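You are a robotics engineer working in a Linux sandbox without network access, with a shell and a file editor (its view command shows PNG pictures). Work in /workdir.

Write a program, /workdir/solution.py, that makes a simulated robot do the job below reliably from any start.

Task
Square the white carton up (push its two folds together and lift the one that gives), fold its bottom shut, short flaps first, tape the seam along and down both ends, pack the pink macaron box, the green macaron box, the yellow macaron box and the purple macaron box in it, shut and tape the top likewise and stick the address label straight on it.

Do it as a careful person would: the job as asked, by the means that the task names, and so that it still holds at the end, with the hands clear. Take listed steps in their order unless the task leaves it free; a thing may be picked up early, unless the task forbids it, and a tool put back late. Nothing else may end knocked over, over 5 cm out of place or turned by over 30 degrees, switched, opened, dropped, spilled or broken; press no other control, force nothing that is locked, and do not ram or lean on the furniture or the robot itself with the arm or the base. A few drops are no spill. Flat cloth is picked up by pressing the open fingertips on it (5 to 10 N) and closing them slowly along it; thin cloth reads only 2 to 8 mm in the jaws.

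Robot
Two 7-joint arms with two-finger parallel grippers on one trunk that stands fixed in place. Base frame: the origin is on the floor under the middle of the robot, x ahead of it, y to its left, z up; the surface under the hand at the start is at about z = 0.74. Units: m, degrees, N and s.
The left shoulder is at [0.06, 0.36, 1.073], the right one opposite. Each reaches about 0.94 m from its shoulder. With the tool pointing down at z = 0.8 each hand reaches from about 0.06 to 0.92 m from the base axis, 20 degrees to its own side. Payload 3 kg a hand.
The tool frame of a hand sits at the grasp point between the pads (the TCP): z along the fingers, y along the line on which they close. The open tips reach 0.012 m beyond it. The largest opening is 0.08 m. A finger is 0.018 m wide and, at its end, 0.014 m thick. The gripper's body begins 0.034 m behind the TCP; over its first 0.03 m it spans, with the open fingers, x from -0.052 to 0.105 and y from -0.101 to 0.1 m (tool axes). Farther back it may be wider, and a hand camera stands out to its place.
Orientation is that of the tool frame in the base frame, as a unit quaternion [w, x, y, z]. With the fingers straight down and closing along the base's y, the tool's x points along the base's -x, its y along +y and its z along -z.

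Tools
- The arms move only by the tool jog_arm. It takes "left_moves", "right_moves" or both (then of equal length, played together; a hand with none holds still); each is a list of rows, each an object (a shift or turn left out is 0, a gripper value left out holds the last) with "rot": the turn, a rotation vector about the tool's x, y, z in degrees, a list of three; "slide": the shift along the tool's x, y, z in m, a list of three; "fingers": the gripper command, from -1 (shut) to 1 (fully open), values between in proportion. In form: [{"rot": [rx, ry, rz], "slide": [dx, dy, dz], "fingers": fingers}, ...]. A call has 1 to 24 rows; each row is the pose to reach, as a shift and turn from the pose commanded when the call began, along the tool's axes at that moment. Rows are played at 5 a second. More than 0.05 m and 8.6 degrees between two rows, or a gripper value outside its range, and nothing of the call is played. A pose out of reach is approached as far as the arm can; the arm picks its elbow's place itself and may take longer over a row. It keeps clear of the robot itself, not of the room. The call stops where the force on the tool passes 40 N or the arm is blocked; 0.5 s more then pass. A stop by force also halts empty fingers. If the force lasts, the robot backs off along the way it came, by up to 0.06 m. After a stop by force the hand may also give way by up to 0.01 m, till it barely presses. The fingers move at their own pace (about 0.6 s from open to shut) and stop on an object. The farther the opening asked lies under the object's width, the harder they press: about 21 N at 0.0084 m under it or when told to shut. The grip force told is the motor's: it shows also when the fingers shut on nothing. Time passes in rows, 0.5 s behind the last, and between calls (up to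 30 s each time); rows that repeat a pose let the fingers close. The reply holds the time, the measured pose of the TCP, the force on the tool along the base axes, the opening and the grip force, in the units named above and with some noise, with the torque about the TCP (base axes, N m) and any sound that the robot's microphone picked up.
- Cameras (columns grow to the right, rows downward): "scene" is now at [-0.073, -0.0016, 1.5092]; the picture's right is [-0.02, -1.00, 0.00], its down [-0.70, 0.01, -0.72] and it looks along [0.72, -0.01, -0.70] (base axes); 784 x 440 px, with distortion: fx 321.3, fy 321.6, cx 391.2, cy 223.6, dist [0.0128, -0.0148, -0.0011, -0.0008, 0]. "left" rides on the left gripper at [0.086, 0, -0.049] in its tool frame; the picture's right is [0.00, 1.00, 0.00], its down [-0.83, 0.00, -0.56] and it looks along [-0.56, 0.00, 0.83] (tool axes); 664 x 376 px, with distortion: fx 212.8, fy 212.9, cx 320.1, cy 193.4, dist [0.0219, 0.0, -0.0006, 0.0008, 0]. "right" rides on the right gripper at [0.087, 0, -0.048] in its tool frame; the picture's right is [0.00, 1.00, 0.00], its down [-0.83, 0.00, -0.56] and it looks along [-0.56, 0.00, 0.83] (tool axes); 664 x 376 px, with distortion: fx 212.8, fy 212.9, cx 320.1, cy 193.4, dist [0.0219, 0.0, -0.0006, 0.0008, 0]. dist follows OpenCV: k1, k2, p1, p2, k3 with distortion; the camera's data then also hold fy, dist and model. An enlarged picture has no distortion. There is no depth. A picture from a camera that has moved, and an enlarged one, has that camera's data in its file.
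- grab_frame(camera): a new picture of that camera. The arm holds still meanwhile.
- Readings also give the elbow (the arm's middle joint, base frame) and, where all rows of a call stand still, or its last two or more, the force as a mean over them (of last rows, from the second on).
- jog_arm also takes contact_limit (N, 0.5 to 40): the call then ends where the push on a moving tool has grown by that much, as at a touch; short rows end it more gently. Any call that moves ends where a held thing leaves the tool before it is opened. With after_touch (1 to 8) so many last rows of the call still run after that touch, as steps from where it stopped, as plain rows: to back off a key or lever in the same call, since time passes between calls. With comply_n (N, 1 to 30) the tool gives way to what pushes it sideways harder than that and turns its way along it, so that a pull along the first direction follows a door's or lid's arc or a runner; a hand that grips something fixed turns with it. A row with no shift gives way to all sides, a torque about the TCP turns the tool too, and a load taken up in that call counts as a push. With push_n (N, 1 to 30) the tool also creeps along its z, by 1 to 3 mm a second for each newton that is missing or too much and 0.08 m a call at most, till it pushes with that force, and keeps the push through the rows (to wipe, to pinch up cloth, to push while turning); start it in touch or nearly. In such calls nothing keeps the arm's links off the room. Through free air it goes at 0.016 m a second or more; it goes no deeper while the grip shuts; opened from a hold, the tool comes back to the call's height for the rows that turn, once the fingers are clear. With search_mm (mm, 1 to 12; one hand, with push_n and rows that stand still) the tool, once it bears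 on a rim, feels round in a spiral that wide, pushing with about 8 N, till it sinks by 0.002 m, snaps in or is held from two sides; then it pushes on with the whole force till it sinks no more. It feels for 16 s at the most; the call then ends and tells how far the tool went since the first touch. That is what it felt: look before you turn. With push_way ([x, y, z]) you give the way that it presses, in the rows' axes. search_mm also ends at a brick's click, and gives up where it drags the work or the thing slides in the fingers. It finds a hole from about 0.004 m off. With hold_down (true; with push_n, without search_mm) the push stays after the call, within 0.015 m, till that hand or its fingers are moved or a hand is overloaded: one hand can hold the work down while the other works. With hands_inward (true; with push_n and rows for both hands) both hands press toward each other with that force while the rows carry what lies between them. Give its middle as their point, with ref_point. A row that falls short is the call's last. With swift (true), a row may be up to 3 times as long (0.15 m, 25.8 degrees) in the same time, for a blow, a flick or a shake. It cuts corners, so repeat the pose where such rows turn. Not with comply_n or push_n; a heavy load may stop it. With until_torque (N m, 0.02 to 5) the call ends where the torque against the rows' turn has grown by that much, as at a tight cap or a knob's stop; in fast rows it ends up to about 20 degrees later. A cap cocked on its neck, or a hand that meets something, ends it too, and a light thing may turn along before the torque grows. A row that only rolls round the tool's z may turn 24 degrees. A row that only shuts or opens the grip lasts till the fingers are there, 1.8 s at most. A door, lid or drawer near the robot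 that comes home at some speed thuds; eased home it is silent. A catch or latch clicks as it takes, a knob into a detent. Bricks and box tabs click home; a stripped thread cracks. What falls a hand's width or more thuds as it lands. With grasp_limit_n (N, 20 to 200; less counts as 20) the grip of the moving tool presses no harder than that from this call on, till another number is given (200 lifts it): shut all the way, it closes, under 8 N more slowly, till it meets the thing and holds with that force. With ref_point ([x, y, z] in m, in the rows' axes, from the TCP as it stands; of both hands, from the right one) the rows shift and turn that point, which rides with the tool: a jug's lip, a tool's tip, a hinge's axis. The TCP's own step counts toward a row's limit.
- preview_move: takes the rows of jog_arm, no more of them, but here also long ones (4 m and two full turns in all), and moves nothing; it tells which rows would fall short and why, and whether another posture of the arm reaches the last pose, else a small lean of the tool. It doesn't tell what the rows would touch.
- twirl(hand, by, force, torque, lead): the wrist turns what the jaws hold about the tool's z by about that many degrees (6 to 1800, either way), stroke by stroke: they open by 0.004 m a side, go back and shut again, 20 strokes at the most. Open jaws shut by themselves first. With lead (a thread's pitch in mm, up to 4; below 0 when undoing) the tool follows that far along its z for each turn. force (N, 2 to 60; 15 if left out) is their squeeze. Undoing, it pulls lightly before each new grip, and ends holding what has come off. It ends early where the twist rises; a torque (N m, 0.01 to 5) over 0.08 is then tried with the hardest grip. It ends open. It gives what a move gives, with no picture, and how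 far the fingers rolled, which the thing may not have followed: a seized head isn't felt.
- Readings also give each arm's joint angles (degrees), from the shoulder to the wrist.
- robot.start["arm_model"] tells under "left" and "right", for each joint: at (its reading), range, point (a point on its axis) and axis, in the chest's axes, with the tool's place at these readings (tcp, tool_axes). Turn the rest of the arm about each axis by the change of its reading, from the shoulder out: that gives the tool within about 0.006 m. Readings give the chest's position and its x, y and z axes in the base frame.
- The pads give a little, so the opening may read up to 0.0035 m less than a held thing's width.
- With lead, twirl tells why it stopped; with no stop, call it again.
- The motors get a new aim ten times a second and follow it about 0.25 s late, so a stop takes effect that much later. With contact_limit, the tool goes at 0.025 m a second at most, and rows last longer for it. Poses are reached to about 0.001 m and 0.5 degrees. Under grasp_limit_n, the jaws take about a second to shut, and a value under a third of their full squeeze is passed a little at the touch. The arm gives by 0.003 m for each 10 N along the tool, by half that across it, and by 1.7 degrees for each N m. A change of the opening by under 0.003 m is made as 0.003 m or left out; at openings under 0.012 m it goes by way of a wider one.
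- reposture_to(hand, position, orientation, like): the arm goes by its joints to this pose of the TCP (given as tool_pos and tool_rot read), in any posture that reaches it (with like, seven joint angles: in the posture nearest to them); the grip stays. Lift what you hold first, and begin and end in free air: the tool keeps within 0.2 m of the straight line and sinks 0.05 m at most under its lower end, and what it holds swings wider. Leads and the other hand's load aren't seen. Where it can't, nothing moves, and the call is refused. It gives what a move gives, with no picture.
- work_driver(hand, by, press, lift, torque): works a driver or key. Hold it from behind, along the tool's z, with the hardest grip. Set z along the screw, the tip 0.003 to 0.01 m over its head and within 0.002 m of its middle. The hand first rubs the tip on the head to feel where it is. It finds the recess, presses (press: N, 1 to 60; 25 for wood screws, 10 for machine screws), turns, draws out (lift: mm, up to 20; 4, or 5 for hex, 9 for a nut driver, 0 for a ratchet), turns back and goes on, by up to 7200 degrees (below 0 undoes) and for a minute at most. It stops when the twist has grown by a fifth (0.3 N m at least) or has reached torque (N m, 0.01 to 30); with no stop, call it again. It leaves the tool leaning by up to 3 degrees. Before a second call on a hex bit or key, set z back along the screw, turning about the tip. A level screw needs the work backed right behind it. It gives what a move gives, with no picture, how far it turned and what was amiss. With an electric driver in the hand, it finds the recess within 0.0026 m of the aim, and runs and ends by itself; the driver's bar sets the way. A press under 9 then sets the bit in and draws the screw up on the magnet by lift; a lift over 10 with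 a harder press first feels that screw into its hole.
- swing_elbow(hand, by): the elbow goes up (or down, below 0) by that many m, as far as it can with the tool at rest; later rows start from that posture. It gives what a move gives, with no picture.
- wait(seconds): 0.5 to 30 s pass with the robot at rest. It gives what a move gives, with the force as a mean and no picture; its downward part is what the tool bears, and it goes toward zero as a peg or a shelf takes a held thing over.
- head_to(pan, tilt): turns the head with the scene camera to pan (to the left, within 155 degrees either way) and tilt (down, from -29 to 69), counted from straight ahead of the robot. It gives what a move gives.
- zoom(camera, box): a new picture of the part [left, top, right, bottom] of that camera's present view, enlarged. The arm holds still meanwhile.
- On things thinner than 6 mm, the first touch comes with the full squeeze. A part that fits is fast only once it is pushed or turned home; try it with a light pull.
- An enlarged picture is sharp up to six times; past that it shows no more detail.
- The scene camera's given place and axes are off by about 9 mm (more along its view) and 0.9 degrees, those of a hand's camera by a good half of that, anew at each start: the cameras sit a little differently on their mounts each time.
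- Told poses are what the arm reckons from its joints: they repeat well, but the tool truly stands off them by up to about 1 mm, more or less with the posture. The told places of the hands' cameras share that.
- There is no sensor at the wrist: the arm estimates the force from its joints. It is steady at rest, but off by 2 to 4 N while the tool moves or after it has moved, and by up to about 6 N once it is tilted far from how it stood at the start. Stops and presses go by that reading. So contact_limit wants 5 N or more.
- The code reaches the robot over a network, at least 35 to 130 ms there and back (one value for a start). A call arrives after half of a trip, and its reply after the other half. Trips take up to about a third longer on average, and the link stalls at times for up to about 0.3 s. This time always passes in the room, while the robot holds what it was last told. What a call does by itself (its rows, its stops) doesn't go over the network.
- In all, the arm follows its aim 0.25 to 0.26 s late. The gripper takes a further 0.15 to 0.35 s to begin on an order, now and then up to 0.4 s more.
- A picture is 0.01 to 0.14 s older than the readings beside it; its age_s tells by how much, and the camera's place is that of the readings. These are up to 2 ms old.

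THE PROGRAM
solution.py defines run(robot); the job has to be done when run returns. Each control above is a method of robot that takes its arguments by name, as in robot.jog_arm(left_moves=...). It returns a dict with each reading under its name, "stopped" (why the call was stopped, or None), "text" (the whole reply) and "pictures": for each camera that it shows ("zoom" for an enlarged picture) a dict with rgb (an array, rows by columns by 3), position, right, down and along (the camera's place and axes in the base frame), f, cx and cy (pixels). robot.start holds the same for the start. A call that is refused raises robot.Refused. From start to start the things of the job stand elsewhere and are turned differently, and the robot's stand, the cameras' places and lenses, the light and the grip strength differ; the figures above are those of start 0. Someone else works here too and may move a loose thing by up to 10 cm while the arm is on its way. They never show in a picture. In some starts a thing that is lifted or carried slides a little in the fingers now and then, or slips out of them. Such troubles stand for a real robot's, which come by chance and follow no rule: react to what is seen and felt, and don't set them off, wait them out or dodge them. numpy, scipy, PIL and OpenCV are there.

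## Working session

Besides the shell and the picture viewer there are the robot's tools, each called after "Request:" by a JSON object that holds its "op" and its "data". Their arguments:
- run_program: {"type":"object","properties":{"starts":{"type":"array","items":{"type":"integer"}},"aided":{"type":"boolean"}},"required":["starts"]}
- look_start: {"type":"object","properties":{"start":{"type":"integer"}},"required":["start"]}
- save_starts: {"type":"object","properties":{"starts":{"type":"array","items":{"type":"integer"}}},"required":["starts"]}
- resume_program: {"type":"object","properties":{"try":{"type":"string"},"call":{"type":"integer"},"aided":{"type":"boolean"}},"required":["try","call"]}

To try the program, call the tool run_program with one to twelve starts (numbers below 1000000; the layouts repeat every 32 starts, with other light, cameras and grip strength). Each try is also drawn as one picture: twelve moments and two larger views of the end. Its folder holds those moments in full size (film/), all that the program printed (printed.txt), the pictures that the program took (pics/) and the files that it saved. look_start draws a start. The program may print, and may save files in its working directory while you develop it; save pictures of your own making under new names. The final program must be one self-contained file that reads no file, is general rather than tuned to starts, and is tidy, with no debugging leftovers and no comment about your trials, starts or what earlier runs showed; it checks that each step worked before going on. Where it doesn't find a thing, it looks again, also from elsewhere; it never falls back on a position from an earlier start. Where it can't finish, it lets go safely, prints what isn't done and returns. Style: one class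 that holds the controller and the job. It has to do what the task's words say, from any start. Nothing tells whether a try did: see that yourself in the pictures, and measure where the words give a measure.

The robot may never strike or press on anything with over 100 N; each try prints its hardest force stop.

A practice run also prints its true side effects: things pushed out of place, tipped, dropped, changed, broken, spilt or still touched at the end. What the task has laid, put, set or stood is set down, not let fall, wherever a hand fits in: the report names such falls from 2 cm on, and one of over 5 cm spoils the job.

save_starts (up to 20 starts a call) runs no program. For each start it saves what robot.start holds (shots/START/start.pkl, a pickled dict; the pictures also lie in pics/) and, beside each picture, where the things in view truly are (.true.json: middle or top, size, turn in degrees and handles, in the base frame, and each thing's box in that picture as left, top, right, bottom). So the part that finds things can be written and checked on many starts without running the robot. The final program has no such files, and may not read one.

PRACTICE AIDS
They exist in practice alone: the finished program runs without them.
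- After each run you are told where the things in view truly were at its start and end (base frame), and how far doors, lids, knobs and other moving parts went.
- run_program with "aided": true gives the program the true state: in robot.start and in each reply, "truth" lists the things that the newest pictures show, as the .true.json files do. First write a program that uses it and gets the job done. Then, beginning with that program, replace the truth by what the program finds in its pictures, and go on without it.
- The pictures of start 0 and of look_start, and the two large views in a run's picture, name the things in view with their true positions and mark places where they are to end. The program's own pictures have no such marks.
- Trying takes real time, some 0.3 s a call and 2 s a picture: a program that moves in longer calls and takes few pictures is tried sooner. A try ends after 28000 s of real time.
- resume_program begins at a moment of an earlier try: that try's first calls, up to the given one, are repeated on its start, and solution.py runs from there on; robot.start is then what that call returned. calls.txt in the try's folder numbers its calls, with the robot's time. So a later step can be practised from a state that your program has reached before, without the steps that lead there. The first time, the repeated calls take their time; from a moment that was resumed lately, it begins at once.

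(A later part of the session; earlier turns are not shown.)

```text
truly, at the start (base frame, m): white carton middle [0.646, 0.054, 0.742], turned -91.0 degrees; pink macaron box middle [0.454, 0.331, 0.762], turned -114.0 degrees; white carton inside top [0.596, 0.055, 0.823], turned -91.0 degrees; green macaron box middle [0.577, 0.42, 0.762], turned -112.0 degrees; yellow macaron box middle [0.484, -0.486, 0.762], turned -44.0 degrees; purple macaron box middle [0.746, -0.431, 0.762], turned 8.0 degrees; address label middle [0.705, 0.3, 0.815], turned -90.0 degrees; white carton back wall middle [0.644, -0.105, 0.751], turned to 178.0 degrees (shut 90.0, open 0.0); red tape gun middle [0.614, -0.301, 0.769], turned 2.0 degrees; white carton back top flap middle [0.74, -0.107, 0.751], turned to 0.0 degrees (shut 90.0, open 0.0); white carton back bottom flap middle [0.547, -0.104, 0.751], turned to 0.0 degrees (shut 90.0, open 0.0); white carton right bottom flap middle [0.551, -0.139, 0.745], turned to -0.0 degrees (shut 90.0, open 0.0); label feeder middle [0.731, 0.3, 0.777], turned -90.0 degrees; white carton left bottom flap middle [0.554, 0.091, 0.748], turned to 0.0 degrees (shut 90.0, open 0.0); white carton left wall middle [0.646, 0.09, 0.748], turned to 2.0 degrees (shut 90.0, open 0.0); white carton front bottom flap middle [0.549, 0.056, 0.742], turned to 0.0 degrees (shut 90.0, open 0.0)
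truly, at the end (base frame, m): white carton middle [0.519, 0.121, 0.797], turned -12.0 degrees; pink macaron box middle [0.593, 0.023, 0.77], turned -102.0 degrees; white carton inside top [0.503, 0.041, 0.748], turned -12.0 degrees; green macaron box middle [0.419, 0.057, 0.77], turned -97.0 degrees; purple macaron box middle [0.474, 0.044, 0.769], turned 80.0 degrees; address label middle [0.514, 0.07, 0.855], turned -101.0 degrees; white carton front top flap middle [0.511, 0.081, 0.853], turned to 90.2 degrees (shut 90.0, open 0.0); white carton left top flap middle [0.431, 0.057, 0.849], turned to 89.9 degrees (shut 90.0, open 0.0); red tape gun middle [0.62, -0.302, 0.769], turned 2.0 degrees; white carton right top flap middle [0.58, 0.023, 0.849], turned to 89.9 degrees (shut 90.0, open 0.0); white carton back top flap middle [0.5, -0.001, 0.853], turned to 89.9 degrees (shut 90.0, open 0.0); label feeder middle [0.731, 0.3, 0.777], turned -90.0 degrees; white carton back wall middle [0.492, -0.041, 0.797], turned to 92.4 degrees (shut 90.0, open 0.0); white carton left wall middle [0.391, 0.064, 0.797], turned to 87.6 degrees (shut 90.0, open 0.0); white carton right wall middle [0.62, 0.016, 0.797], turned to 87.6 degrees (shut 90.0, open 0.0); white carton front bottom flap middle [0.511, 0.081, 0.742], turned to 90.0 degrees (shut 90.0, open 0.0)
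truly, parts that move: white carton back wall turns from 90 (shut) to 0 (open) degrees: 178 at the start, 54.6 to 178 on the way, 92.4 at the end; white carton back top flap turns from 90 (shut) to 0 (open) degrees: 0 at the start, -86.1 to 90.3 on the way, 89.9 at the end; white carton back bottom flap turns from 90 (shut) to 0 (open) degrees: 0 at the start, -79.2 to 90.4 on the way, 90 at the end; white carton right bottom flap turns from 90 (shut) to 0 (open) degrees: -0 at the start, -0 to 124.9 on the way, 89.8 at the end; white carton left bottom flap turns from 90 (shut) to 0 (open) degrees: 0 at the start, 0 to 118.3 on the way, 89.7 at the end; white carton left wall turns from 90 (shut) to 0 (open) degrees: 2 at the start, 2 to 125.4 on the way, 87.6 at the end; white carton front bottom flap turns from 90 (shut) to 0 (open) degrees: 0 at the start, -79 to 90.3 on the way, 90 at the end; white carton right wall turns from 90 (shut) to 0 (open) degrees: 2 at the start, 2 to 125.4 on the way, 87.6 at the end
The carton is packed, taped and labelled.

start 47: the program ran to its end; ended at 808 s after 442 calls; force stops 0; side effects: none; picture: runs/046_start47/film.png
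truly, at the start (base frame, m): white carton middle [0.585, 0.151, 0.742], turned -94.0 degrees; pink macaron box middle [0.596, 0.34, 0.762], turned -8.0 degrees; white carton inside top [0.536, 0.155, 0.823], turned -94.0 degrees; green macaron box middle [0.595, 0.489, 0.762], turned -20.0 degrees; yellow macaron box middle [0.606, -0.414, 0.762], turned -44.0 degrees; purple macaron box middle [0.837, -0.434, 0.762], turned -150.0 degrees; address label middle [0.735, 0.39, 0.815], turned -97.0 degrees; white carton back wall middle [0.574, -0.008, 0.751], turned to 178.0 degrees (shut 90.0, open 0.0); white carton back top flap middle [0.67, -0.015, 0.751], turned to 0.0 degrees (shut 90.0, open 0.0); red tape gun middle [0.679, -0.229, 0.769], turned 7.0 degrees; label feeder middle [0.761, 0.387, 0.777], turned -97.0 degrees; white carton left wall middle [0.588, 0.186, 0.748], turned to 2.0 degrees (shut 90.0, open 0.0); white carton back bottom flap middle [0.477, -0.001, 0.751], turned to 0.0 degrees (shut 90.0, open 0.0); white carton left bottom flap middle [0.496, 0.193, 0.748], turned to 0.0 degrees (shut 90.0, open 0.0); white carton left top flap middle [0.68, 0.179, 0.748], turned to 0.0 degrees (shut 90.0, open 0.0); white carton front bottom flap middle [0.489, 0.158, 0.742], turned to 0.0 degrees (shut 90.0, open 0.0)
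truly, at the end (base frame, m): white carton middle [0.548, 0.102, 0.797], turned -12.0 degrees; pink macaron box middle [0.618, 0.003, 0.77], turned -102.0 degrees; white carton inside top [0.531, 0.022, 0.748], turned -12.0 degrees; green macaron box middle [0.447, 0.041, 0.77], turned -101.0 degrees; address label middle [0.54, 0.056, 0.855], turned -102.0 degrees; white carton front top flap middle [0.539, 0.063, 0.853], turned to 90.2 degrees (shut 90.0, open 0.0); white carton left top flap middle [0.46, 0.039, 0.849], turned to 90.0 degrees (shut 90.0, open 0.0); white carton back top flap middle [0.528, -0.019, 0.853], turned to 89.9 degrees (shut 90.0, open 0.0); white carton right top flap middle [0.608, 0.004, 0.849], turned to 90.0 degrees (shut 90.0, open 0.0); white carton back wall middle [0.52, -0.059, 0.797], turned to 92.4 degrees (shut 90.0, open 0.0); red tape gun middle [0.681, -0.23, 0.769], turned 6.0 degrees; white carton left wall middle [0.42, 0.046, 0.797], turned to 87.6 degrees (shut 90.0, open 0.0); label feeder middle [0.761, 0.387, 0.777], turned -97.0 degrees; white carton front bottom flap middle [0.539, 0.063, 0.742], turned to 90.0 degrees (shut 90.0, open 0.0); white carton right wall middle [0.648, -0.003, 0.797], turned to 87.6 degrees (shut 90.0, open 0.0)
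truly, parts that move: white carton back wall turns from 90 (shut) to 0 (open) degrees: 178 at the start, 54.7 to 178 on the way, 92.4 at the end; white carton back top flap turns from 90 (shut) to 0 (open) degrees: 0 at the start, -85.7 to 90.3 on the way, 89.9 at the end; white carton left wall turns from 90 (shut) to 0 (open) degrees: 2 at the start, 2 to 125.3 on the way, 87.6 at the end; white carton back bottom flap turns from 90 (shut) to 0 (open) degrees: 0 at the start, -77.3 to 90.3 on the way, 90 at the end; white carton left bottom flap turns from 90 (shut) to 0 (open) degrees: 0 at the start, 0 to 124.5 on the way, 89.7 at the end; white carton left top flap turns from 90 (shut) to 0 (open) degrees: 0 at the start, -99.2 to 121.9 on the way, 90 at the end; white carton front bottom flap turns from 90 (shut) to 0 (open) degrees: 0 at the start, -78.4 to 90.3 on the way, 90 at the end; white carton front top flap turns from 90 (shut) to 0 (open) degrees: 0 at the start, -85.3 to 90.3 on the way, 90.2 at the end
The carton is packed, taped and labelled.

start 64: the program ran to its end; ended at 353 s after 189 calls; force stops 1, the hardest at 40 N; side effects: none; picture: runs/046_start64/film.png
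truly, at the start (base frame, m): white carton middle [0.616, 0.119, 0.742], turned -71.0 degrees; pink macaron box middle [0.623, 0.309, 0.762], turned -176.0 degrees; white carton inside top [0.569, 0.103, 0.823], turned -71.0 degrees; green macaron box middle [0.604, 0.461, 0.762], turned -57.0 degrees; yellow macaron box middle [0.684, -0.492, 0.762], turned -63.0 degrees; purple macaron box middle [0.852, -0.443, 0.762], turned 114.0 degrees; address label middle [0.796, 0.37, 0.815], turned -111.0 degrees; white carton left wall middle [0.604, 0.152, 0.748], turned to 2.0 degrees (shut 90.0, open 0.0); white carton left top flap middle [0.692, 0.182, 0.748], turned to 0.0 degrees (shut 90.0, open 0.0); red tape gun middle [0.677, -0.237, 0.769], turned -3.0 degrees; white carton left bottom flap middle [0.517, 0.123, 0.748], turned to 0.0 degrees (shut 90.0, open 0.0); white carton front top flap middle [0.707, 0.15, 0.742], turned to 0.0 degrees (shut 90.0, open 0.0); white carton back wall middle [0.667, -0.033, 0.751], turned to 178.0 degrees (shut 90.0, open 0.0); white carton front bottom flap middle [0.524, 0.088, 0.742], turned to 0.0 degrees (shut 90.0, open 0.0); white carton back bottom flap middle [0.575, -0.063, 0.751], turned to 0.0 degrees (shut 90.0, open 0.0); label feeder middle [0.82, 0.36, 0.777], turned -111.0 degrees
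truly, at the end (base frame, m): white carton middle [0.603, 0.079, 0.797], turned -9.0 degrees; pink macaron box middle [0.623, 0.309, 0.762], turned -176.0 degrees; white carton inside top [0.59, -0.002, 0.748], turned -9.0 degrees; green macaron box middle [0.604, 0.461, 0.762], turned -57.0 degrees; yellow macaron box middle [0.684, -0.492, 0.762], turned -63.0 degrees; purple macaron box middle [0.852, -0.443, 0.762], turned 114.0 degrees; address label middle [0.796, 0.37, 0.815], turned -111.0 degrees; white carton back top flap middle [0.583, -0.082, 0.894], turned to 0.9 degrees (shut 90.0, open 0.0); white carton front top flap middle [0.603, 0.079, 0.894], turned to 1.0 degrees (shut 90.0, open 0.0); white carton left top flap middle [0.478, 0.017, 0.89], turned to 0.0 degrees (shut 90.0, open 0.0); white carton back wall middle [0.583, -0.083, 0.798], turned to 92.4 degrees (shut 90.0, open 0.0); white carton right top flap middle [0.708, -0.021, 0.89], turned to -0.0 degrees (shut 90.0, open 0.0); red tape gun middle [0.678, -0.237, 0.769], turned -3.0 degrees; white carton left wall middle [0.478, 0.017, 0.798], turned to 87.6 degrees (shut 90.0, open 0.0)
truly, parts that move: white carton left wall turns from 90 (shut) to 0 (open) degrees: 2 at the start, 2 to 125.6 on the way, 87.6 at the end; white carton left top flap turns from 90 (shut) to 0 (open) degrees: 0 at the start, 0 to 0 on the way, 0 at the end; white carton left bottom flap turns from 90 (shut) to 0 (open) degrees: 0 at the start, 0 to 120 on the way, 90 at the end; white carton front top flap turns from 90 (shut) to 0 (open) degrees: 0 at the start, -0.3 to 2 on the way, 1 at the end; white carton back wall turns from 90 (shut) to 0 (open) degrees: 178 at the start, 54.4 to 178 on the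 way, 92.4 at the end; white carton front bottom flap turns from 90 (shut) to 0 (open) degrees: 0 at the start, -78.3 to 90.3 on the way, 90.2 at the end; white carton back bottom flap turns from 90 (shut) to 0 (open) degrees: 0 at the start, -78.3 to 90.3 on the way, 89.9 at the end; white carton right bottom flap turns from 90 (shut) to 0 (open) degrees: -0 at the start, -0 to 119.5 on the way, 89.9 at the end
Stopped because stopped in row 12 (right hand): the force on the tool passed its limit at 40 N (the readings are from after the stop); the commanded pose is now the measured one. Not done: turn the carton upright; pack the boxes; fold the top shut; tape the top; stick the label on

start 52: the program ran to its end; ended at 474 s after 264 calls; force stops 0; side effects: none; picture: runs/046_start52/film.png
truly, at the start (base frame, m): white carton middle [0.502, 0.053, 0.742], turned -76.0 degrees; pink macaron box middle [0.497, 0.244, 0.762], turned -4.0 degrees; white carton inside top [0.454, 0.04, 0.823], turned -76.0 degrees; green macaron box middle [0.464, 0.387, 0.762], turned 132.0 degrees; yellow macaron box middle [0.52, -0.448, 0.762], turned 164.0 degrees; purple macaron box middle [0.763, -0.441, 0.762], turned -6.0 degrees; address label middle [0.686, 0.329, 0.815], turned -115.0 degrees; red tape gun middle [0.546, -0.287, 0.769], turned 13.0 degrees; white carton back bottom flap middle [0.449, -0.126, 0.751], turned to 0.0 degrees (shut 90.0, open 0.0); white carton back wall middle [0.542, -0.102, 0.751], turned to 178.0 degrees (shut 90.0, open 0.0); white carton back top flap middle [0.635, -0.078, 0.751], turned to 0.0 degrees (shut 90.0, open 0.0); white carton left wall middle [0.494, 0.087, 0.748], turned to 2.0 degrees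 (shut 90.0, open 0.0); white carton left top flap middle [0.583, 0.11, 0.748], turned to 0.0 degrees (shut 90.0, open 0.0); white carton front bottom flap middle [0.409, 0.029, 0.742], turned to 0.0 degrees (shut 90.0, open 0.0); label feeder middle [0.71, 0.318, 0.777], turned -115.0 degrees; white carton left bottom flap middle [0.404, 0.064, 0.748], turned to 0.0 degrees (shut 90.0, open 0.0)
truly, at the end (base frame, m): white carton middle [0.5, -0.044, 0.793], turned -7.0 degrees; pink macaron box middle [0.513, 0.241, 0.762], turned -41.0 degrees; white carton inside top [0.488, -0.137, 0.776], turned -7.0 degrees; green macaron box middle [0.464, 0.387, 0.762], turned 132.0 degrees; yellow macaron box middle [0.52, -0.448, 0.762], turned 164.0 degrees; purple macaron box middle [0.763, -0.441, 0.762], turned -6.0 degrees; address label middle [0.686, 0.329, 0.815], turned -115.0 degrees; white carton back top flap middle [0.487, -0.194, 0.94], turned to -47.0 degrees (shut 90.0, open 0.0); white carton back wall middle [0.487, -0.196, 0.851], turned to 92.4 degrees (shut 90.0, open 0.0); white carton right top flap middle [0.647, -0.112, 0.891], turned to -55.8 degrees (shut 90.0, open 0.0); white carton right wall middle [0.61, -0.136, 0.822], turned to 87.6 degrees (shut 90.0, open 0.0); white carton back bottom flap middle [0.489, -0.179, 0.785], turned to 89.9 degrees (shut 90.0, open 0.0); red tape gun middle [0.551, -0.291, 0.769], turned 13.0 degrees; white carton left top flap middle [0.348, -0.076, 0.893], turned to -54.8 degrees (shut 90.0, open 0.0); white carton right bottom flap middle [0.567, -0.15, 0.774], turned to 89.8 degrees (shut 90.0, open 0.0); white carton front top flap middle [0.508, 0.013, 0.86], turned to -47.0 degrees (shut 90.0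, open 0.0)
truly, parts that move: white carton back bottom flap turns from 90 (shut) to 0 (open) degrees: 0 at the start, -78.7 to 90.4 on the way, 89.9 at the end; white carton back wall turns from 90 (shut) to 0 (open) degrees: 178 at the start, 54.4 to 178 on the way, 92.4 at the end; white carton back top flap turns from 90 (shut) to 0 (open) degrees: 0 at the start, -86.9 to 3.4 on the way, -47 at the end; white carton left wall turns from 90 (shut) to 0 (open) degrees: 2 at the start, 2 to 125.6 on the way, 87.6 at the end; white carton left top flap turns from 90 (shut) to 0 (open) degrees: 0 at the start, -97.3 to 0 on the way, -54.8 at the end; white carton front bottom flap turns from 90 (shut) to 0 (open) degrees: 0 at the start, -78.7 to 90.3 on the way, 90.1 at the end; white carton left bottom flap turns from 90 (shut) to 0 (open) degrees: 0 at the start, 0 to 121.9 on the way, 89.8 at the end; white carton front top flap turns from 90 (shut) to 0 (open) degrees: 0 at the start, -85.2 to 1.8 on the way, -47 at the end
Stopped because the carton is no longer open. Not done: pack the boxes; fold the top shut; tape the top; stick the label on

start 53: the program ran to its end; ended at 763 s after 421 calls; force stops 0; side effects: none; picture: runs/046_start53/film.png
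truly, at the start (base frame, m): white carton middle [0.63, 0.195, 0.742], turned -93.0 degrees; pink macaron box middle [0.568, 0.376, 0.762], turned -5.0 degrees; white carton inside top [0.58, 0.197, 0.823], turned -93.0 degrees; green macaron box middle [0.544, 0.475, 0.762], turned 22.0 degrees; yellow macaron box middle [0.544, -0.399, 0.762], turned 64.0 degrees; purple macaron box middle [0.889, -0.342, 0.762], turned -13.0 degrees; address label middle [0.695, 0.448, 0.815], turned -90.0 degrees; label feeder middle [0.721, 0.448, 0.777], turned -90.0 degrees; white carton left bottom flap middle [0.539, 0.235, 0.748], turned to 0.0 degrees (shut 90.0, open 0.0); red tape gun middle [0.664, -0.177, 0.769], turned 4.0 degrees; white carton left wall middle [0.632, 0.23, 0.748], turned to 2.0 degrees (shut 90.0, open 0.0); white carton front bottom flap middle [0.534, 0.2, 0.742], turned to 0.0 degrees (shut 90.0, open 0.0); white carton left top flap middle [0.724, 0.225, 0.748], turned to 0.0 degrees (shut 90.0, open 0.0); white carton right top flap middle [0.713, -0.004, 0.745], turned to -0.0 degrees (shut 90.0, open 0.0); white carton right wall middle [0.62, 0.0, 0.745], turned to 2.0 degrees (shut 90.0, open 0.0); white carton front top flap middle [0.726, 0.19, 0.742], turned to 0.0 degrees (shut 90.0, open 0.0)
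truly, at the end (base frame, m): white carton middle [0.549, 0.121, 0.797], turned -12.0 degrees; pink macaron box middle [0.621, 0.02, 0.77], turned -102.0 degrees; white carton inside top [0.532, 0.041, 0.748], turned -12.0 degrees; green macaron box middle [0.448, 0.056, 0.77], turned 82.0 degrees; purple macaron box middle [0.504, 0.047, 0.769], turned -100.0 degrees; address label middle [0.543, 0.075, 0.855], turned -102.0 degrees; white carton front top flap middle [0.54, 0.082, 0.853], turned to 90.2 degrees (shut 90.0, open 0.0); white carton left top flap middle [0.461, 0.058, 0.849], turned to 89.9 degrees (shut 90.0, open 0.0); white carton right top flap middle [0.609, 0.023, 0.849], turned to 89.9 degrees (shut 90.0, open 0.0); white carton back top flap middle [0.53, 0.0, 0.853], turned to 90.0 degrees (shut 90.0, open 0.0); red tape gun middle [0.665, -0.177, 0.769], turned 3.0 degrees; white carton back wall middle [0.521, -0.04, 0.797], turned to 92.4 degrees (shut 90.0, open 0.0); white carton left wall middle [0.421, 0.065, 0.797], turned to 87.6 degrees (shut 90.0, open 0.0); label feeder middle [0.721, 0.448, 0.777], turned -90.0 degrees; white carton front bottom flap middle [0.54, 0.082, 0.742], turned to 90.0 degrees (shut 90.0, open 0.0); white carton right wall middle [0.649, 0.016, 0.797], turned to 87.6 degrees (shut 90.0, open 0.0)
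truly, parts that move: white carton left bottom flap turns from 90 (shut) to 0 (open) degrees: 0 at the start, 0 to 116.6 on the way, 89.7 at the end; white carton left wall turns from 90 (shut) to 0 (open) degrees: 2 at the start, 2 to 125.5 on the way, 87.6 at the end; white carton front bottom flap turns from 90 (shut) to 0 (open) degrees: 0 at the start, -78.4 to 90.3 on the way, 90 at the end; white carton left top flap turns from 90 (shut) to 0 (open) degrees: 0 at the start, -97.5 to 122.3 on the way, 89.9 at the end; white carton right top flap turns from 90 (shut) to 0 (open) degrees: -0 at the start, -98.2 to 122.8 on the way, 89.9 at the end; white carton right wall turns from 90 (shut) to 0 (open) degrees: 2 at the start, 2 to 125.5 on the way, 87.6 at the end; white carton front top flap turns from 90 (shut) to 0 (open) degrees: 0 at the start, -84.9 to 90.3 on the way, 90.2 at the end; white carton back bottom flap turns from 90 (shut) to 0 (open) degrees: 0 at the start, -77.5 to 90.3 on the way, 90 at the end
The carton is packed, taped and labelled.
```

```bash
cd /workdir; ls runs | tail -20; wc -l dev/*.py
```

```text
045_start33
045_start34
045_start35
045_start36
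045_start37
045_start38
045_start39
045_start61
045_start80
046_start40
046_start41
046_start42
046_start43
046_start44
046_start45
046_start46
046_start47
046_start52
046_start53
046_start64
   170 dev/core.py
   146 dev/ctl.py
   145 dev/dbg.py
    65 dev/dry.py
    59 dev/dry2.py
    20 dev/dry3.py
    24 dev/e1.py
    32 dev/e10.py
    38 dev/e11.py
    30 dev/e12.py
    26 dev/e13.py
    28 dev/e14.py
    25 dev/e15.py
    36 dev/e16.py
    19 dev/e17.py
    23 dev/e18.py
    21 dev/e2.py
    13 dev/e3.py
    13 dev/e4.py
    46 dev/e5.py
    78 dev/e6.py
    52 dev/e7.py
     4 dev/e8.py
    31 dev/e9.py
    11 dev/el.py
     7 dev/elmax.py
   252 dev/find.py
   125 dev/geo.py
   111 dev/head.py
    59 dev/ik.py
   796 dev/job.py
    14 dev/lay.py
     5 dev/ld.py
    13 dev/mk.py
    17 dev/mont.py
    44 dev/off.py
   118 dev/see.py
    26 dev/see0.py
    15 dev/shares.py
    14 dev/t1.py
    21 dev/t10.py
    15 dev/t11.py
    13 dev/t12.py
    16 dev/t13.py
    10 dev/t14.py
    15 dev/t15.py
    16 dev/t16.py
    11 dev/t17.py
    22 dev/t18.py
    10 dev/t19.py
    40 dev/t2.py
    31 dev/t20.py
    16 dev/t21.py
    18 dev/t22.py
    17 dev/t23.py
     3 dev/t24.py
    31 dev/t25.py
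    16 dev/t26.py
    10 dev/t27.py
     8 dev/t28.py
    14 dev/t29.py
    20 dev/t3.py
    18 dev/t30.py
    13 dev/t31.py
     5 dev/t32.py
    12 dev/t33.py
    14 dev/t34.py
     6 dev/t35.py
     9 dev/t36.py
    12 dev/t37.py
    12 dev/t38.py
    15 dev/t39.py
    14 dev/t4.py
     7 dev/t40.py
    15 dev/t41.py
    22 dev/t5.py
    24 dev/t6.py
    14 dev/t7.py
    29 dev/t8.py
    18 dev/t9.py
    17 dev/vw.py
     4 dev/x1.py
    20 dev/x2.py
    13 dev/x3.py
     8 dev/x4.py
    15 dev/x5.py
    20 dev/x6.py
    27 dev/x7.py
     8 dev/x8.py
  3535 total
```

```bash
cd /workdir; for s in 44 64 52; do echo "=== $s"; tail -30 runs/046_start$s/log.txt; echo; cat runs/046_start$s/stops.txt | tail -8; done
```

```text
=== 44
  sight gun ['right'] True 0.48 moved [-11  -6] no truth
#254 t447 take_gun:1039<tidy_gun:1190 R[516 -304 818] F[0 1 0] o60 | 
#255 t448 take_gun:1040<tidy_gun:1190 R[516 -304 773] F[-1 -1 0] o60 | 
#256 t450 take_hold:680<take_gun:1041 R[516 -304 773] F[-1 -1 0] o40 | 
#257 t452 take_gun:1043<tidy_gun:1190 R[516 -304 773] F[-1 -1 0] o60 | 
#258 t455 park:373<take_gun:1044 R[541 -280 1130] F[2 -1 2] o80 | 
  sight gun ['scene'] False 0.49 moved [0 0] no truth
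#262 t458 scan_table:545<scan_table:1669 L[550 380 1119] F[0 -1 -1] o80 R[551 -380 1120] F[0 0 3] o80 | 
#265 t461 park:373<scan_table:548 L[540 280 1128] F[-1 -1 0] o80 R[541 -279 1129] F[0 0 2] o80 | 
#268 t466 scan_table:545<scan_table:1669 L[681 300 1118] F[0 -1 -1] o80 R[682 -300 1119] F[1 -2 1] o80 | 
#271 t469 park:373<scan_table:548 L[540 280 1129] F[0 -2 0] o80 R[542 -280 1129] F[-1 0 1] o80 | 
#274 t474 scan_table:545<scan_table:1669 L[619 399 1119] F[0 -1 0] o80 R[621 -400 1120] F[2 0 2] o80 | 
#277 t477 park:373<scan_table:548 L[540 280 1129] F[1 -2 0] o80 R[542 -280 1129] F[-2 -2 2] o80 | 
, in take_gun
    self.find_thing('gun')
    ~~~~~~~~~~~~~~~^^^^^^^
  File "solution.py", line 571, in find_thing
    self.scan_table([name])
    ~~~~~~~~~~~~~~~^^^^^^^^
  File "solution.py", line 1669, in scan_table
    s.tag = 'scan'; N = list(names); super().scan_table(names); s.fresh = dict(s.truth)
                                     ~~~~~~~~~~~~~~~~~~^^^^^^^
  File "solution.py", line 558, in scan_table
    self.require(False, 'these things are not to be seen: ' + ', '.join(finds))
    ~~~~~~~~~~~~^^^^^^^^^^^^^^^^^^^^^^^^^^^^^^^^^^^^^^^^^^^^^^^^^^^^^^^^^^^^^^^
  File "solution.py", line 284, in require
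    raise RuntimeError(trouble)
RuntimeError: these things are not to be seen: gun

#278 t482 park:373<let_go:1525 L[540 280 1129] F[1 -1 0] o80 R[542 -279 1129] F[-1 -1 3] o80 | 

right_gripper_force: 33.4
right_joint angles: [6.1, 19.8, 3.9, 120.9, 1.8, 54.6, 10.6]
right_elbow: [0.243, -0.335, 1.342]
right joints allow a turn about the tool's z of: [110.0, -260.0]
chest position: [-0.0, 0.0001, 1.0728]
chest axes: [[1.0, 0.0, 0.0], [0.0, 1.0, 0.0], [0.0, 0.0, 1.0]]
head pan, tilt: [0.1, 46.9]
stopped in row 13 (right hand): the held thing left the tool; the commanded pose is now the measured one
=== 64
#175 t320 release:737<put_down:752 l F[2 -1 16] R[654 -252 821] F[-1 -1 -2] o50 | 
#176 t324 park:373<tape_seam:1203 L[539 280 1129] F[2 0 1] o80 R[538 -278 1130] F[0 0 -1] o80 | 
#177 t325 take_posture:381<park:377 reposture_to L[540 280 1130] F[1 0 1] o80 | 
#178 t326 take_posture:381<park:377 reposture_to R[540 -279 1130] F[0 1 0] o80 | 
  carton True 0.57 [ -2  90 100  90  90] moved [3 0] 1 
  share tape 0.978
  share tape 0.998
  sight gun ['scene'] True 0.99 moved [ 3 -1] no truth
=== stage 3 after call 182 t=326 wall=848
#183 t334 turn_upright:1225<<module>:74 L[612 110 852] F[2 2 0] o80 R[573 -114 851] F[0 0 0] o80 | 
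#184 t335 turn_upright:1226<<module>:74 L[610 94 852] F[3 8 -1] o80 R[576 -99 852] F[-3 -7 -1] o80 | 
#185 t340 turn_upright:1227<<module>:74 L[608 93 949] F[2 7 -2] o80 R[576 -97 949] F[-1 -7 2] o80 | 
#186 t343 turn_upright:1227<<module>:74 L[609 94 867] F[2 0 1] o80 R[576 -99 866] F[1 1 0] o80 STOP stopped in row 12 (right hand): the force on the tool passed its limit at 40 N (the readings are from after th | 
  LAG left [ 0.  2. 20.] F2 resync
  LAG right [-1. -5. 18.] F1 resync
ing(finish + 0.015, 180, 25)], speed=0.1)
                   ^^^^^^^^^^^^^^^^^^^^^^^^^^^^^^^^^^^^^^^^^^^^^^^^^^
  File "solution.py", line 351, in move_both
    return self.move([pair[0] for pair in pairs], [pair[1] for pair in pairs], **options)
           ~~~~~~~~~^^^^^^^^^^^^^^^^^^^^^^^^^^^^^^^^^^^^^^^^^^^^^^^^^^^^^^^^^^^^^^^^^^^^^
  File "solution.py", line 342, in move
    self.require(may_stop, trouble)
    ~~~~~~~~~~~~^^^^^^^^^^^^^^^^^^^
  File "solution.py", line 284, in require
    raise RuntimeError(trouble)
RuntimeError: stopped in row 12 (right hand): the force on the tool passed its limit at 40 N (the readings are from after the stop); the commanded pose is now the measured one

#187 t345 park:373<let_go:1525 L[609 94 1060] F[1 0 0] o80 R[576 -99 1060] F[-2 0 -2] o80 | 
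#188 t349 take_posture:381<park:377 reposture_to L[540 279 1130] F[1 -1 -1] o80 | 
#189 t353 take_posture:381<park:377 reposture_to R[540 -280 1131] F[-1 1 -1] o80 | 

right_elbow: [0.2641, -0.3109, 1.3229]
left joints allow a turn about the tool's z of: [250.0, -80.0]
right joints allow a turn about the tool's z of: [80.0, -240.0]
chest position: [-0.0001, 0.0001, 1.073]
chest axes: [[1.0, 0.0, 0.0002], [0.0, 1.0, 0.0], [-0.0002, 0.0, 1.0]]
head pan, tilt: [0.1, 47.0]
stops so far: 1, the hardest at 40 N
stopped in row 12 (right hand): the force on the tool passed its limit at 40 N (the readings are from after the stop); the commanded pose is now the measured one
=== 52
#245 t440 find_carton:647<find_carton:1675 R[528 -308 1120] F[2 -2 -2] o80 | 
#249 t445 park:373<find_carton:649 R[540 -280 1130] F[2 -2 -1] o80 | 
#250 t447 find_carton:647<find_carton:1675 R[407 -308 1120] F[2 -1 -2] o80 | 
#254 t452 park:373<find_carton:649 R[540 -280 1130] F[2 -2 -2] o80 | 
  carton False 0.16 [  1 -54 -58 -32 -49] moved [0 0] 0 
", line 1335, in carry_box
    delivered = self.unless_dropped(deliver, hand)
  File "solution.py", line 720, in unless_dropped
    work(*arguments)
    ~~~~^^^^^^^^^^^^
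  File "solution.py", line 1436, in <lambda>
    self.carry_box(name, lambda hand: self.lower_into_carton(hand, slot, roll))
                                      ~~~~~~~~~~~~~~~~~~~~~~^^^^^^^^^^^^^^^^^^
  File "solution.py", line 1422, in lower_into_carton
    self.require(self.find_carton(-56, -46), 'the carton is no longer open')
    ~~~~~~~~~~~~^^^^^^^^^^^^^^^^^^^^^^^^^^^^^^^^^^^^^^^^^^^^^^^^^^^^^^^^^^^^
  File "solution.py", line 284, in require
    raise RuntimeError(trouble)
RuntimeError: the carton is no longer open

#255 t455 let_go:1521<<module>:74 L[520 279 1251] F[2 2 -2] o46 | 
#256 t457 let_go:1522<<module>:74 L[590 279 1171] F[-1 2 -1] o46 | 
#257 t462 put_down:742<unless_dropped:720 L[517 236 879] F[1 1 -2] o46 | 
#258 t463 put_down:742<unless_dropped:720 L[517 236 874] F[1 1 -1] o46 | 
  held [0.6 2.2] 0.96
#260 t465 put_down:745<unless_dropped:720 L[517 236 819] F[1 1 -1] o46 | 
#261 t468 put_down:748<unless_dropped:720 L[518 236 783] F[0 2 -2] o46 STOP stopped in row 1 (left hand): the force on the tool changed by as much as was asked; the commanded pose now li | 
#262 t469 release:735<put_down:752 L[518 236 783] F[0 2 -2] o77 | 
#263 t471 release:737<put_down:752 L[525 229 832] F[0 2 -2] o77 | 
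#264 t473 park:373<let_go:1525 L[540 281 1130] F[1 2 -1] o80 R[540 -280 1130] F[1 -3 -2] o80 | 

right_gripper_force: 0.0
right_joint angles: [16.5, -13.8, -9.6, 125.6, 8.2, 66.7, -86.1]
right_elbow: [0.0672, -0.3718, 1.3989]
left joints allow a turn about the tool's z of: [230.0, -180.0]
chest position: [0.0002, 0.0001, 1.0729]
chest axes: [[1.0, 0.0, 0.0], [0.0, 1.0, 0.0], [0.0, 0.0, 1.0]]
head pan, tilt: [0.0, 47.0]
stopped in row 1 (left hand): the force on the tool changed by as much as was asked; the commanded pose now lies on the row's line, as far along as the tool got
```

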